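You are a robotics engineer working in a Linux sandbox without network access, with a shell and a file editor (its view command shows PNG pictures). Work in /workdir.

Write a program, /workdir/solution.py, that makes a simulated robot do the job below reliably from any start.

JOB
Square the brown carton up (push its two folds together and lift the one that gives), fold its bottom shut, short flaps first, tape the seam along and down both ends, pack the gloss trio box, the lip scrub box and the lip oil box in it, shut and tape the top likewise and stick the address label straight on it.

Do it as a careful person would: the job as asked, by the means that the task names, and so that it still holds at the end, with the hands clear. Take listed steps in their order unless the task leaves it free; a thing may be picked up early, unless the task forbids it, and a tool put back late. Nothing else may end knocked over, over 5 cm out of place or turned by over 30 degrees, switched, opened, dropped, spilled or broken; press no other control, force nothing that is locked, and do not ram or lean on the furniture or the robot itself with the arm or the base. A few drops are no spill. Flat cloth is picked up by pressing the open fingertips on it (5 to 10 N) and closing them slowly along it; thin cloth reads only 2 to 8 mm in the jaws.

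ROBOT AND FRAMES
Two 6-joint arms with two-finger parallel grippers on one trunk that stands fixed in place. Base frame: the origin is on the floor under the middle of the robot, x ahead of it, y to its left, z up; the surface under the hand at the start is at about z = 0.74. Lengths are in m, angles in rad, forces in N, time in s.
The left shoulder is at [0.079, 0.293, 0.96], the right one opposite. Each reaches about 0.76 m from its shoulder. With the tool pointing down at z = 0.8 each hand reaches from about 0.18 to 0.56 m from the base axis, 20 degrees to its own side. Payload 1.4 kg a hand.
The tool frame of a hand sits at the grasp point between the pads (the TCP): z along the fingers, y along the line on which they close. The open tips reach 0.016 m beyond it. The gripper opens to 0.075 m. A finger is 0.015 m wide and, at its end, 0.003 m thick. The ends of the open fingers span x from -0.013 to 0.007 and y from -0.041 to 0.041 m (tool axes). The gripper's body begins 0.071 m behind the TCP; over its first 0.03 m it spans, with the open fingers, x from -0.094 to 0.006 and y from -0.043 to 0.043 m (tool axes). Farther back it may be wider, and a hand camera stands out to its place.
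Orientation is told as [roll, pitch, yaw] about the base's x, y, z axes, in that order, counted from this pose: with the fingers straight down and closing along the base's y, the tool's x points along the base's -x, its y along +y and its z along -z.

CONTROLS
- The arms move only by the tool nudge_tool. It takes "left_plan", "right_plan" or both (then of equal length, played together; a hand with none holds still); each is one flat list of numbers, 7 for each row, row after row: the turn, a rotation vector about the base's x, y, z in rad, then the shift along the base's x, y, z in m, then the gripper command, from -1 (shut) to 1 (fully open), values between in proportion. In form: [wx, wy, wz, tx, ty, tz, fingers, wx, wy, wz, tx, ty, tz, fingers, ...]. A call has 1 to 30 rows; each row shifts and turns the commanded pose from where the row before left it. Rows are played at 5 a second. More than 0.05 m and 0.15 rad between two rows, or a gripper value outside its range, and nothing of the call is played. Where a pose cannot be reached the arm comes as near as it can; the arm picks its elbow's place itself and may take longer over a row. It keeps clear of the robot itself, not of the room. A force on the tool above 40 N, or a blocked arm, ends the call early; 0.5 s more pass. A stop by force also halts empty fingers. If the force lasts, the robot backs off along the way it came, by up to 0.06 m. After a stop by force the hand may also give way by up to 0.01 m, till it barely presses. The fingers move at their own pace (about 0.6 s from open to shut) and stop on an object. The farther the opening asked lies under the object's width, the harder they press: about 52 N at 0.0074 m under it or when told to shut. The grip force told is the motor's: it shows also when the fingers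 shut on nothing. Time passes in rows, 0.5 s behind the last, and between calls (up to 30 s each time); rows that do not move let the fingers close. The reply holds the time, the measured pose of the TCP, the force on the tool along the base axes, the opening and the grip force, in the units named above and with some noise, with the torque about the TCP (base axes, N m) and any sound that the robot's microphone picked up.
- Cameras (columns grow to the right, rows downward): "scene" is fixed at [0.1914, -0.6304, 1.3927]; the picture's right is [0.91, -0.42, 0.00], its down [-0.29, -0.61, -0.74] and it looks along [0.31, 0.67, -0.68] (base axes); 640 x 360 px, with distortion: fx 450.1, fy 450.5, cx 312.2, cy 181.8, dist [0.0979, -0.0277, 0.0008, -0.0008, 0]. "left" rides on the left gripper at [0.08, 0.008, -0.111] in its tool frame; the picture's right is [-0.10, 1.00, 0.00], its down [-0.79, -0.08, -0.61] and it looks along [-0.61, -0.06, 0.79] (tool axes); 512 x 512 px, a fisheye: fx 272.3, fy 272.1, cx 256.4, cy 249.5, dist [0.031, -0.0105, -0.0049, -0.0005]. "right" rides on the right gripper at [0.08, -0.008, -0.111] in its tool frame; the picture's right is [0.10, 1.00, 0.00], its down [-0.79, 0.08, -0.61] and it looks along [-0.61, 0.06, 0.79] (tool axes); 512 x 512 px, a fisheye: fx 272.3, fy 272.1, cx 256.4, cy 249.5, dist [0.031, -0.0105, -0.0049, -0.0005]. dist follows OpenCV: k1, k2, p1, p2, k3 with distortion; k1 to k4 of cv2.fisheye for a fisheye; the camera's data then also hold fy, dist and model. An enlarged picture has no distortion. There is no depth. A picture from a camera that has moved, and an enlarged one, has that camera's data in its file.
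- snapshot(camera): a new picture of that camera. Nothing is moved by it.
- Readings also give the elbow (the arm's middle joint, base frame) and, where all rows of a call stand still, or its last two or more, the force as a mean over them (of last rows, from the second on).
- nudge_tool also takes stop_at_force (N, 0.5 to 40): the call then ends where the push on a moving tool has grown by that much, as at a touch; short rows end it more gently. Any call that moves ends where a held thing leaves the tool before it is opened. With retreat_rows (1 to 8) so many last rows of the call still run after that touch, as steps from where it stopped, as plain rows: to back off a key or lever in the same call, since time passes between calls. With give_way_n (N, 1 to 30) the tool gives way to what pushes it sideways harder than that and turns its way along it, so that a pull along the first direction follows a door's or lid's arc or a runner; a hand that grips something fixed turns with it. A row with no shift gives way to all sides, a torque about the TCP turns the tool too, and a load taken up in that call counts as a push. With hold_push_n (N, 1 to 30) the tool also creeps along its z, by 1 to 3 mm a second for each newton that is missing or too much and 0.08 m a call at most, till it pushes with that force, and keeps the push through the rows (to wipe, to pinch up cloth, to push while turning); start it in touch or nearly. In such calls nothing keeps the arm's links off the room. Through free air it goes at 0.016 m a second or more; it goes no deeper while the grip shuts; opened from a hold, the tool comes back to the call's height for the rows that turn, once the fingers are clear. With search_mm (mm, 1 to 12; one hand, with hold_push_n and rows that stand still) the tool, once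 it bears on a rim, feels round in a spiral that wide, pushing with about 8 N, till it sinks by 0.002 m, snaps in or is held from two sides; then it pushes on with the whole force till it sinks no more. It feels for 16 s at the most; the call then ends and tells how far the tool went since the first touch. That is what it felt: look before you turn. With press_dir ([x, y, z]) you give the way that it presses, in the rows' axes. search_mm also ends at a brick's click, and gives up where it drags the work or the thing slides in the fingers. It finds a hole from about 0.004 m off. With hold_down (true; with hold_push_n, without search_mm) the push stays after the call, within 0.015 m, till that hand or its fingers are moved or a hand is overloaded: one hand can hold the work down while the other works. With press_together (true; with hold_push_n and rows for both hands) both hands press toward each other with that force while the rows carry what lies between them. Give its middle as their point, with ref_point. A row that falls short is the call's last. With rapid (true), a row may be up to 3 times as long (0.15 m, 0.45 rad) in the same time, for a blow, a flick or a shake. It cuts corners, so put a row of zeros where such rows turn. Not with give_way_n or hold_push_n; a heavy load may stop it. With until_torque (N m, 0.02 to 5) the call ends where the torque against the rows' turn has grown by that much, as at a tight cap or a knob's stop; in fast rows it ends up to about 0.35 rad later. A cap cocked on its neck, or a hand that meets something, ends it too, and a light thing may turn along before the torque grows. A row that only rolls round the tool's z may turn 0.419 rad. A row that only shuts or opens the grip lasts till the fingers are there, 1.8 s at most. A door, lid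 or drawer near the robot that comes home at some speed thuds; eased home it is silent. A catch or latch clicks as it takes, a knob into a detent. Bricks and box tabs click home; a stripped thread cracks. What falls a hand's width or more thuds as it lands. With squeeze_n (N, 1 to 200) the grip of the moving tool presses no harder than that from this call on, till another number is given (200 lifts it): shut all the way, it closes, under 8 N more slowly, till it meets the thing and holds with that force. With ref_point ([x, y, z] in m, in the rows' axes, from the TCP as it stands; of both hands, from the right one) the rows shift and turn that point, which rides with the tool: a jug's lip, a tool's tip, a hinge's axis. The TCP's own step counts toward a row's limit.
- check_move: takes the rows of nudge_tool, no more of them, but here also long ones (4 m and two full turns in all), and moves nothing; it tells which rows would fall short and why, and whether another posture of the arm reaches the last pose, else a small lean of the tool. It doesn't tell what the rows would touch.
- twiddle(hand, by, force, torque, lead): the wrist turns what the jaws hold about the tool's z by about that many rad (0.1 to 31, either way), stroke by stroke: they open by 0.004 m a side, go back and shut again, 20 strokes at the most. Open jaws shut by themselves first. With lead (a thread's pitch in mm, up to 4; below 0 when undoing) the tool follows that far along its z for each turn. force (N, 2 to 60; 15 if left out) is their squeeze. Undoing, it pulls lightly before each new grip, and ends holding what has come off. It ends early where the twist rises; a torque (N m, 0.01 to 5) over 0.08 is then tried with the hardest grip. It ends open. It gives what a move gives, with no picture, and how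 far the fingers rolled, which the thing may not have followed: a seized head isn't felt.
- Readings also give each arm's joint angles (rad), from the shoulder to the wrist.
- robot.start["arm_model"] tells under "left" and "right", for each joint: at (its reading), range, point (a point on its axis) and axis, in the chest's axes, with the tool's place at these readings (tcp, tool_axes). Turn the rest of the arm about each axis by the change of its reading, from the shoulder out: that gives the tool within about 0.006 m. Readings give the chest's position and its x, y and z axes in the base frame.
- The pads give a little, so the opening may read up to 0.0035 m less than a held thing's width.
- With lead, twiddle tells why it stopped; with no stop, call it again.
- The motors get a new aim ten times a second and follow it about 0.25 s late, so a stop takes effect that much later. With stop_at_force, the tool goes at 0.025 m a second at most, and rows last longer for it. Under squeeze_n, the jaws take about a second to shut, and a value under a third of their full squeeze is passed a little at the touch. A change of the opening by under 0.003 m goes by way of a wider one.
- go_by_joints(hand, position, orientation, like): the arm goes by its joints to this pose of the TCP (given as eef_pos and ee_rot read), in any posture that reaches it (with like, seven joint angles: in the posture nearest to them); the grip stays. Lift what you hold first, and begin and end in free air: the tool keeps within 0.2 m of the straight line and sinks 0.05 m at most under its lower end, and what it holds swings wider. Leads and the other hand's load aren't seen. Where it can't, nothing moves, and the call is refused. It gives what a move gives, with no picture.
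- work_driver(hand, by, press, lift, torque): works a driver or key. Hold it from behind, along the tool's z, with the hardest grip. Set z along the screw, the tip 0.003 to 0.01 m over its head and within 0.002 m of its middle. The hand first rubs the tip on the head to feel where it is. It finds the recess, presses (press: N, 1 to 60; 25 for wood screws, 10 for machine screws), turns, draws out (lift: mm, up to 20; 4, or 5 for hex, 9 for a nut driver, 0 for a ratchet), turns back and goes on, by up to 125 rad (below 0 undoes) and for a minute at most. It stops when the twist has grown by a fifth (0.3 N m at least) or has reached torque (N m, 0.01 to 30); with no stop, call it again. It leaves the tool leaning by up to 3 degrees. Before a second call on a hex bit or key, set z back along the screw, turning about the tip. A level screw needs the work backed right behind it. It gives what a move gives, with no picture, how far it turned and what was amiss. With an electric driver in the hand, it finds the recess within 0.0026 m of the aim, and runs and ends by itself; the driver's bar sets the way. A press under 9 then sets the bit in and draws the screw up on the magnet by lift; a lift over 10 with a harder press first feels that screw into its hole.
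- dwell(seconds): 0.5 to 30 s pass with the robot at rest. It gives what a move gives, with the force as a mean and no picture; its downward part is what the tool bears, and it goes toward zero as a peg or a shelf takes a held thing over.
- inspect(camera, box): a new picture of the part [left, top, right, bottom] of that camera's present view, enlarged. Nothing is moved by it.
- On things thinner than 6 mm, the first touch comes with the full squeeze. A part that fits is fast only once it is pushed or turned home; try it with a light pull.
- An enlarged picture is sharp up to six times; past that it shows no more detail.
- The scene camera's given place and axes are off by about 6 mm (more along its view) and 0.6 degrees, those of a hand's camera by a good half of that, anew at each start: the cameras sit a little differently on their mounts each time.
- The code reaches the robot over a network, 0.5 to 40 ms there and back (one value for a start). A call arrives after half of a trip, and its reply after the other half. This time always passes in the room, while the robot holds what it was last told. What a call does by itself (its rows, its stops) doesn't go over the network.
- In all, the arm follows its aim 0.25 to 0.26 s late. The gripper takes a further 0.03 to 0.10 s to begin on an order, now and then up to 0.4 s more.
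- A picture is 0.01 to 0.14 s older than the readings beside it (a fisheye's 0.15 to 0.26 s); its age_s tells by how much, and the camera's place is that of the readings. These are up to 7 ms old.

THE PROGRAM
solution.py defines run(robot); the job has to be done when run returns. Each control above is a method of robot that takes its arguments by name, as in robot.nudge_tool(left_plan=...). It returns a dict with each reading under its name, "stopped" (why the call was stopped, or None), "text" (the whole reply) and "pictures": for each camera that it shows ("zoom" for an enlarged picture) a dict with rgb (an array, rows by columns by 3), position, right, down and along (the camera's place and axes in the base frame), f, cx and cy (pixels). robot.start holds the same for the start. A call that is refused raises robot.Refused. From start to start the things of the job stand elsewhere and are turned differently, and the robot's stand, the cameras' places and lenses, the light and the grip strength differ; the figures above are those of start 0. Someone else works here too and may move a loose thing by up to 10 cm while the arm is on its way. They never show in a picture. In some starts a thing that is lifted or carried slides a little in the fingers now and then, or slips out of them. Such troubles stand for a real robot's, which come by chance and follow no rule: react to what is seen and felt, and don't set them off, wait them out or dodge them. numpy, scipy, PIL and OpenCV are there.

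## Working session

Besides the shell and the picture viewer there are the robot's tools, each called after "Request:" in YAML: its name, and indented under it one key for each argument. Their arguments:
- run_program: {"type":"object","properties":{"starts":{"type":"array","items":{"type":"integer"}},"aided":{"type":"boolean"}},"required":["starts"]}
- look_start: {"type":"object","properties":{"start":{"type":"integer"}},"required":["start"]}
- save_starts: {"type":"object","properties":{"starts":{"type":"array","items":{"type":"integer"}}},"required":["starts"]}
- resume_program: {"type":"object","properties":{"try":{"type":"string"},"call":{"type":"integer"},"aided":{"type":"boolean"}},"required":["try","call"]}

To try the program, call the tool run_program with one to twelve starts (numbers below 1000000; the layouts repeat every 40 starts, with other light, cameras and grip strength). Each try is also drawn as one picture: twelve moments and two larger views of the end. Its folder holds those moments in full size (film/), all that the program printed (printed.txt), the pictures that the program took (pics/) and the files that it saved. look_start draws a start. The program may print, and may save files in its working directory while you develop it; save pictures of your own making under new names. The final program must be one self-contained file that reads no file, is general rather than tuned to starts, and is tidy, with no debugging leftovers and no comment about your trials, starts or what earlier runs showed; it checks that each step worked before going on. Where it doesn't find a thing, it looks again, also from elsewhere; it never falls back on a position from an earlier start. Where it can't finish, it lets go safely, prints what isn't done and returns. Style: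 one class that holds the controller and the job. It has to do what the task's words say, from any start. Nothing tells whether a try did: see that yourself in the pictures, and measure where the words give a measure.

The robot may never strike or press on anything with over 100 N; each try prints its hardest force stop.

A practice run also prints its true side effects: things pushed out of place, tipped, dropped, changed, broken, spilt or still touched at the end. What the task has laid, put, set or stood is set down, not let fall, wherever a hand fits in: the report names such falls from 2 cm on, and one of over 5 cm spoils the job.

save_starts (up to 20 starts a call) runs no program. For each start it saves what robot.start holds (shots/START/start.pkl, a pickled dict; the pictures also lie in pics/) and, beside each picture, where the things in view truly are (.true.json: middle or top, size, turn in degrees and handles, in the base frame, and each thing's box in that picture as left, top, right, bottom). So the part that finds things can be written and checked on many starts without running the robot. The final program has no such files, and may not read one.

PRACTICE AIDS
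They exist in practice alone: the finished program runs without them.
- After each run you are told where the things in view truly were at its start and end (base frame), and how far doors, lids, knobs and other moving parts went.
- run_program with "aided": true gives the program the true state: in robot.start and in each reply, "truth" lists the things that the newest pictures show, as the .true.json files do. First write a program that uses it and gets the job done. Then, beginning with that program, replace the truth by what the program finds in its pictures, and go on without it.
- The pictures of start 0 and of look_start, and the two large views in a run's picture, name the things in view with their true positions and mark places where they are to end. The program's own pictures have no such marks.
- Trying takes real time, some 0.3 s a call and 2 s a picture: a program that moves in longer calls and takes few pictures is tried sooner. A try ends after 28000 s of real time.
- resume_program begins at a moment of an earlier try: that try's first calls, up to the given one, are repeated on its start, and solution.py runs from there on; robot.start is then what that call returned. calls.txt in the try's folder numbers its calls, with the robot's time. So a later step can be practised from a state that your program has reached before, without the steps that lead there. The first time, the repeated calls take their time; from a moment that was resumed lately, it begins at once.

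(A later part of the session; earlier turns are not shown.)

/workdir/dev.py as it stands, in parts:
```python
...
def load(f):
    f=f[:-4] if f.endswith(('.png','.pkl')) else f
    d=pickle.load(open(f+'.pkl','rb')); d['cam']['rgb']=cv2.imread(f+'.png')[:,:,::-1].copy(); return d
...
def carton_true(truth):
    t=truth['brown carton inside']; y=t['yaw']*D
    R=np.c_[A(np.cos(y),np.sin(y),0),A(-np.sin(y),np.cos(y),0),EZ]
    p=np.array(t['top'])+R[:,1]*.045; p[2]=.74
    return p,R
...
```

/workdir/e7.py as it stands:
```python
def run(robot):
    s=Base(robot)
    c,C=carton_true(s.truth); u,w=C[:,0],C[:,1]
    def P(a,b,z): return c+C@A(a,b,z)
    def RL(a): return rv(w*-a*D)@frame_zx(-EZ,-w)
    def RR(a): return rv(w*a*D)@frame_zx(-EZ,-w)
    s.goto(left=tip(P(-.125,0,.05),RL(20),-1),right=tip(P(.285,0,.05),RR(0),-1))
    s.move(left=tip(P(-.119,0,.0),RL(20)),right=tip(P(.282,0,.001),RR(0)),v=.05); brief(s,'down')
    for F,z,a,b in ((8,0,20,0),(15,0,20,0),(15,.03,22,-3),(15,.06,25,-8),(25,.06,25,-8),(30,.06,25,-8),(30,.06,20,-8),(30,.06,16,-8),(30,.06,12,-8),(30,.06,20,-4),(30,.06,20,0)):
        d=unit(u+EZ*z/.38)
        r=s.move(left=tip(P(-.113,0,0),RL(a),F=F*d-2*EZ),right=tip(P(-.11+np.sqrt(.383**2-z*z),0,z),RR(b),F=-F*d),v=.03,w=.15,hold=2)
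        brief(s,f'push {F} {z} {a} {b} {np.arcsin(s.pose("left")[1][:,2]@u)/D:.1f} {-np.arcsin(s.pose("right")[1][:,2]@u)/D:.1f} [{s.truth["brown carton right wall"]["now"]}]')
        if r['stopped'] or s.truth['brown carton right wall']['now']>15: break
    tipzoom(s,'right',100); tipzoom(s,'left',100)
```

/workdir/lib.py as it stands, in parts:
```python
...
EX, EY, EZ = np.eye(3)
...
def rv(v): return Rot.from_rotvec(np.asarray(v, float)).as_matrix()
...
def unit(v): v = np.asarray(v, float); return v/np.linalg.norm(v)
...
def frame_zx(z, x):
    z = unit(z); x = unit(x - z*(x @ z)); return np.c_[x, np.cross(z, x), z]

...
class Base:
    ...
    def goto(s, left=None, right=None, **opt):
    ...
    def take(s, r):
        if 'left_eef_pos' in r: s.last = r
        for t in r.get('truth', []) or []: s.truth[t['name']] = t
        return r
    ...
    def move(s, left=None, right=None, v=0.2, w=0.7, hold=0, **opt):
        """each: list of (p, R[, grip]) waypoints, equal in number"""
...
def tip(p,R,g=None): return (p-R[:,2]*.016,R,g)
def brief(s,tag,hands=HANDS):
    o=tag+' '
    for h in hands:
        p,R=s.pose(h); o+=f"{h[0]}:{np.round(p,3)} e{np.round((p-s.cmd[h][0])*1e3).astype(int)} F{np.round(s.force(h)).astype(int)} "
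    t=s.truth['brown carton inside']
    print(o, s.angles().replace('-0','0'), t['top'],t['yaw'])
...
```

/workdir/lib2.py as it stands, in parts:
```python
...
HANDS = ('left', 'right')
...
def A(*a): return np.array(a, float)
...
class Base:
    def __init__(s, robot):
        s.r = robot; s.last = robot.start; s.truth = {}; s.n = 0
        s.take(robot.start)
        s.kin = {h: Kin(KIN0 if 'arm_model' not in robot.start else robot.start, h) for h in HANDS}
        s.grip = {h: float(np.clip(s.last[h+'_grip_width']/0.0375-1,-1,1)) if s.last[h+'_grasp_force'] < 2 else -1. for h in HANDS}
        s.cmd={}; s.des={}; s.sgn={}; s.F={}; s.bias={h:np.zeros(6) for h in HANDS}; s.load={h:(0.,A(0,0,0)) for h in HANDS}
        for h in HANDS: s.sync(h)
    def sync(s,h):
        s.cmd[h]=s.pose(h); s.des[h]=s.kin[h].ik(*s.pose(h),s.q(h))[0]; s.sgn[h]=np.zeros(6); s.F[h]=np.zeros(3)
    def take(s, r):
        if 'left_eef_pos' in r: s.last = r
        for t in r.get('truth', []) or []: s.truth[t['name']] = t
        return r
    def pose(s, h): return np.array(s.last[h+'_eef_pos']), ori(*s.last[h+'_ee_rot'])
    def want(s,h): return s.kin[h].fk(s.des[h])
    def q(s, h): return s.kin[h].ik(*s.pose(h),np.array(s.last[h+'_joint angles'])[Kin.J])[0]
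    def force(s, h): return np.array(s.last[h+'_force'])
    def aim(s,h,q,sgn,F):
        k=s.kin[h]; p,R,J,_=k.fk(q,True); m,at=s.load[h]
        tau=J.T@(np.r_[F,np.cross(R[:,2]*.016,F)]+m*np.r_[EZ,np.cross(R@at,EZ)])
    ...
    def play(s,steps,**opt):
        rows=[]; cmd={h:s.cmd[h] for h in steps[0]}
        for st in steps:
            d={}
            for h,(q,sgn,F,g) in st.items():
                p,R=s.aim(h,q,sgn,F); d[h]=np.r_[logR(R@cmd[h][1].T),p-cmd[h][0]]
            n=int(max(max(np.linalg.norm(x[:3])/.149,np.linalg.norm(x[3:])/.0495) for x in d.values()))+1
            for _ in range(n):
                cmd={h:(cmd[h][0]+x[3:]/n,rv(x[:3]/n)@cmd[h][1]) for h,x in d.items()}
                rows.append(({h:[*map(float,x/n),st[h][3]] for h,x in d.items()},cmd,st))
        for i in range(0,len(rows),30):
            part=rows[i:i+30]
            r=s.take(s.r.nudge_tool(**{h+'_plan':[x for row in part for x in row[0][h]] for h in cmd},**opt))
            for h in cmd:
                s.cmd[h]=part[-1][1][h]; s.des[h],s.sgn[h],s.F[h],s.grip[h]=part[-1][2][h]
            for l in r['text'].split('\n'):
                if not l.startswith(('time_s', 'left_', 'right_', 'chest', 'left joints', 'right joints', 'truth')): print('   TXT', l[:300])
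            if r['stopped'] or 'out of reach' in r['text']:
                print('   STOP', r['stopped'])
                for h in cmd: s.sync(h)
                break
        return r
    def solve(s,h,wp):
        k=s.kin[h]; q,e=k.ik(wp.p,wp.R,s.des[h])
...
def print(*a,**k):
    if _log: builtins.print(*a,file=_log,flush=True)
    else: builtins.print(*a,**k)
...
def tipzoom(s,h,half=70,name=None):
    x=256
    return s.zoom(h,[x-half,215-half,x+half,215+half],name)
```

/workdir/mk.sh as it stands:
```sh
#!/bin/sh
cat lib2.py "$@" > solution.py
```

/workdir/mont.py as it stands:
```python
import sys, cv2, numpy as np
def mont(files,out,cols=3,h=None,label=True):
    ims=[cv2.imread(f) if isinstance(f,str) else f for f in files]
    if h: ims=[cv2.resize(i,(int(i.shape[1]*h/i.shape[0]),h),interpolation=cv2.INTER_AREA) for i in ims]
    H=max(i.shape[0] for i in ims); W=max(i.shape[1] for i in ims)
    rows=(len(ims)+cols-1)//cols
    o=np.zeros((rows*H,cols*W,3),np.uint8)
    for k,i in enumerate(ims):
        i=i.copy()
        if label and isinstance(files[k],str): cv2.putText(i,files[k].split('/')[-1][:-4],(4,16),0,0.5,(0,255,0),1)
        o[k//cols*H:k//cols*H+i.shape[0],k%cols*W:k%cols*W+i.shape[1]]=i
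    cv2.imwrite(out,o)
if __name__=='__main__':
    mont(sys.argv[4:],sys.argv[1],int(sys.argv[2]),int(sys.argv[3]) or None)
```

Request:
run_program:
  starts: [26]
  aided: true

```text
start 26: the program ran to its end; ended at 14 s after 9 calls; force stops 0; side effects: parcel is still touched; parcel back is still touched; parcel left is still touched; picture: runs/019_start26/film.png
truly, at the start (base frame, m): brown carton middle [0.428, -0.116, 0.742], turned -101.0 degrees; gloss trio box middle [0.338, 0.254, 0.753], turned 96.0 degrees; brown carton inside top [0.384, -0.107, 0.823], turned -101.0 degrees; lip scrub box middle [0.483, 0.357, 0.76], turned -58.0 degrees; lip oil box middle [0.317, 0.119, 0.756], turned 109.0 degrees; address label middle [0.579, 0.162, 0.815], turned -103.0 degrees; brown carton left bottom flap middle [0.348, -0.07, 0.748], turned to 0.0 degrees (shut 90.0, open 0.0); brown carton front bottom flap middle [0.338, -0.099, 0.742], turned to 0.0 degrees (shut 90.0, open 0.0); brown carton left wall middle [0.434, -0.086, 0.748], turned to 2.0 degrees (shut 90.0, open 0.0); brown carton back bottom flap middle [0.308, -0.256, 0.751], turned to 0.0 degrees (shut 90.0, open 0.0); brown carton back wall middle [0.398, -0.273, 0.751], turned to 178.0 degrees (shut 90.0, open 0.0); brown carton right bottom flap middle [0.307, -0.286, 0.745], turned to -0.0 degrees (shut 90.0, open 0.0); brown carton left top flap middle [0.52, -0.103, 0.748], turned to 0.0 degrees (shut 90.0, open 0.0); brown carton front top flap middle [0.518, -0.133, 0.742], turned to 0.0 degrees (shut 90.0, open 0.0); brown carton right wall middle [0.392, -0.303, 0.745], turned to 2.0 degrees (shut 90.0, open 0.0); label feeder middle [0.604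, 0.156, 0.777], turned -103.0 degrees
truly, at the end (base frame, m): brown carton middle [0.431, -0.114, 0.742], turned -100.0 degrees; gloss trio box middle [0.338, 0.254, 0.753], turned 96.0 degrees; brown carton inside top [0.387, -0.107, 0.824], turned -100.0 degrees; lip scrub box middle [0.483, 0.357, 0.76], turned -58.0 degrees; lip oil box middle [0.317, 0.119, 0.756], turned 109.0 degrees; address label middle [0.579, 0.162, 0.815], turned -103.0 degrees; brown carton left wall middle [0.437, -0.076, 0.78], turned to 25.2 degrees (shut 90.0, open 0.0); brown carton right wall middle [0.399, -0.295, 0.776], turned to 25.2 degrees (shut 90.0, open 0.0); brown carton back wall middle [0.406, -0.257, 0.814], turned to 154.8 degrees (shut 90.0, open 0.0); brown carton left bottom flap middle [0.351, -0.061, 0.78], turned to -0.0 degrees (shut 90.0, open 0.0); brown carton right bottom flap middle [0.313, -0.279, 0.775], turned to -0.0 degrees (shut 90.0, open 0.0); brown carton left top flap middle [0.524, -0.091, 0.78], turned to -0.0 degrees (shut 90.0, open 0.0); brown carton right top flap middle [0.485, -0.31, 0.776], turned to -0.0 degrees (shut 90.0, open 0.0); brown carton back bottom flap middle [0.316, -0.241, 0.814], turned to 0.0 degrees (shut 90.0, open 0.0); brown carton back top flap middle [0.496, -0.273, 0.814], turned to -0.0 degrees (shut 90.0, open 0.0); brown carton front bottom flap middle [0.341, -0.098, 0.743], turned to 0.8 degrees (shut 90.0, open 0.0)
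truly, parts that move: brown carton left bottom flap turns from 90 (shut) to 0 (open) degrees: 0 at the start, 0 to 0 on the way, -0 at the end; brown carton front bottom flap turns from 90 (shut) to 0 (open) degrees: 0 at the start, 0 to 0.8 on the way, 0.8 at the end; brown carton left wall turns from 90 (shut) to 0 (open) degrees: 2 at the start, 2 to 25.2 on the way, 25.2 at the end; brown carton back bottom flap turns from 90 (shut) to 0 (open) degrees: 0 at the start, 0 to 0 on the way, 0 at the end; brown carton back wall turns from 90 (shut) to 0 (open) degrees: 178 at the start, 154.8 to 178 on the way, 154.8 at the end; brown carton right bottom flap turns from 90 (shut) to 0 (open) degrees: -0 at the start, -0 to -0 on the way, -0 at the end; brown carton left top flap turns from 90 (shut) to 0 (open) degrees: 0 at the start, 0 to 0 on the way, -0 at the end; brown carton front top flap turns from 90 (shut) to 0 (open) degrees: 0 at the start, 0 to 0 on the way, 0 at the end
```

```bash
cd /workdir; R=$(ls -d runs/* | tail -1); cat $R/log.txt; python3 mont.py v/m.png 3 400 $R/0*.png
```

```text
down l:451,10,758 e-1,4,3 F-1,4,5 r:370,-394,757 e-4,-2,0 F0,0,2  rw=2 384,-107,823 -101.0
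push 8 0 20 0 21.2 1.6 [2.0] l:447,-7,758 e-4,-8,3 F-7,12,4 r:374,-378,757 e-2,5,1 F-2,-9,4  rw=2 385,-106,824 -101.0
push 15 0 20 0 21.5 1.9 [2.0] l:446,-9,759 e-5,-10,4 F-6,18,3 r:375,-377,756 e-1,7,0 F-2,-15,4  rw=2 385,-106,824 -101.0
push 15 0.03 22 -3 23.0 -0.5 [2.0] l:448,-8,760 e-3,-10,5 F7,9,0 r:378,-376,783 e2,6,-3 F-3,-14,-2  rw=2 387,-100,831 -100.0
push 15 0.06 25 -8 26.8 -5.6 [2.0] l:449,-6,760 e-2,-8,5 F11,9,0 r:381,-371,811 e4,6,-5 F-2,-15,-2  rw=2 389,-93,838 -100.0
push 25 0.06 25 -8 27.9 -4.0 [25.2] l:448,-11,762 e-3,-13,7 F3,22,-3 r:384,-361,819 e7,16,3 F-5,-20,5  fbf=1 rw=25 387,-107,824 -100.0
```

View /workdir/v/m.png

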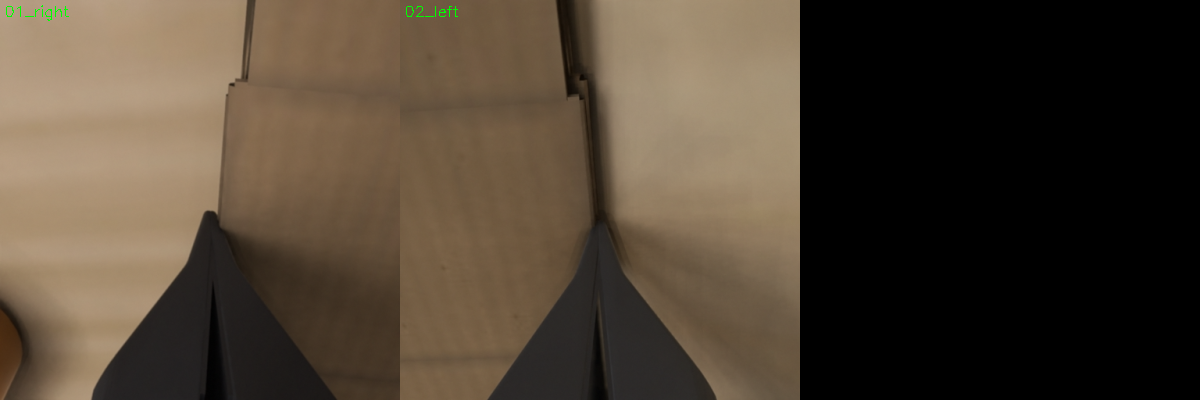

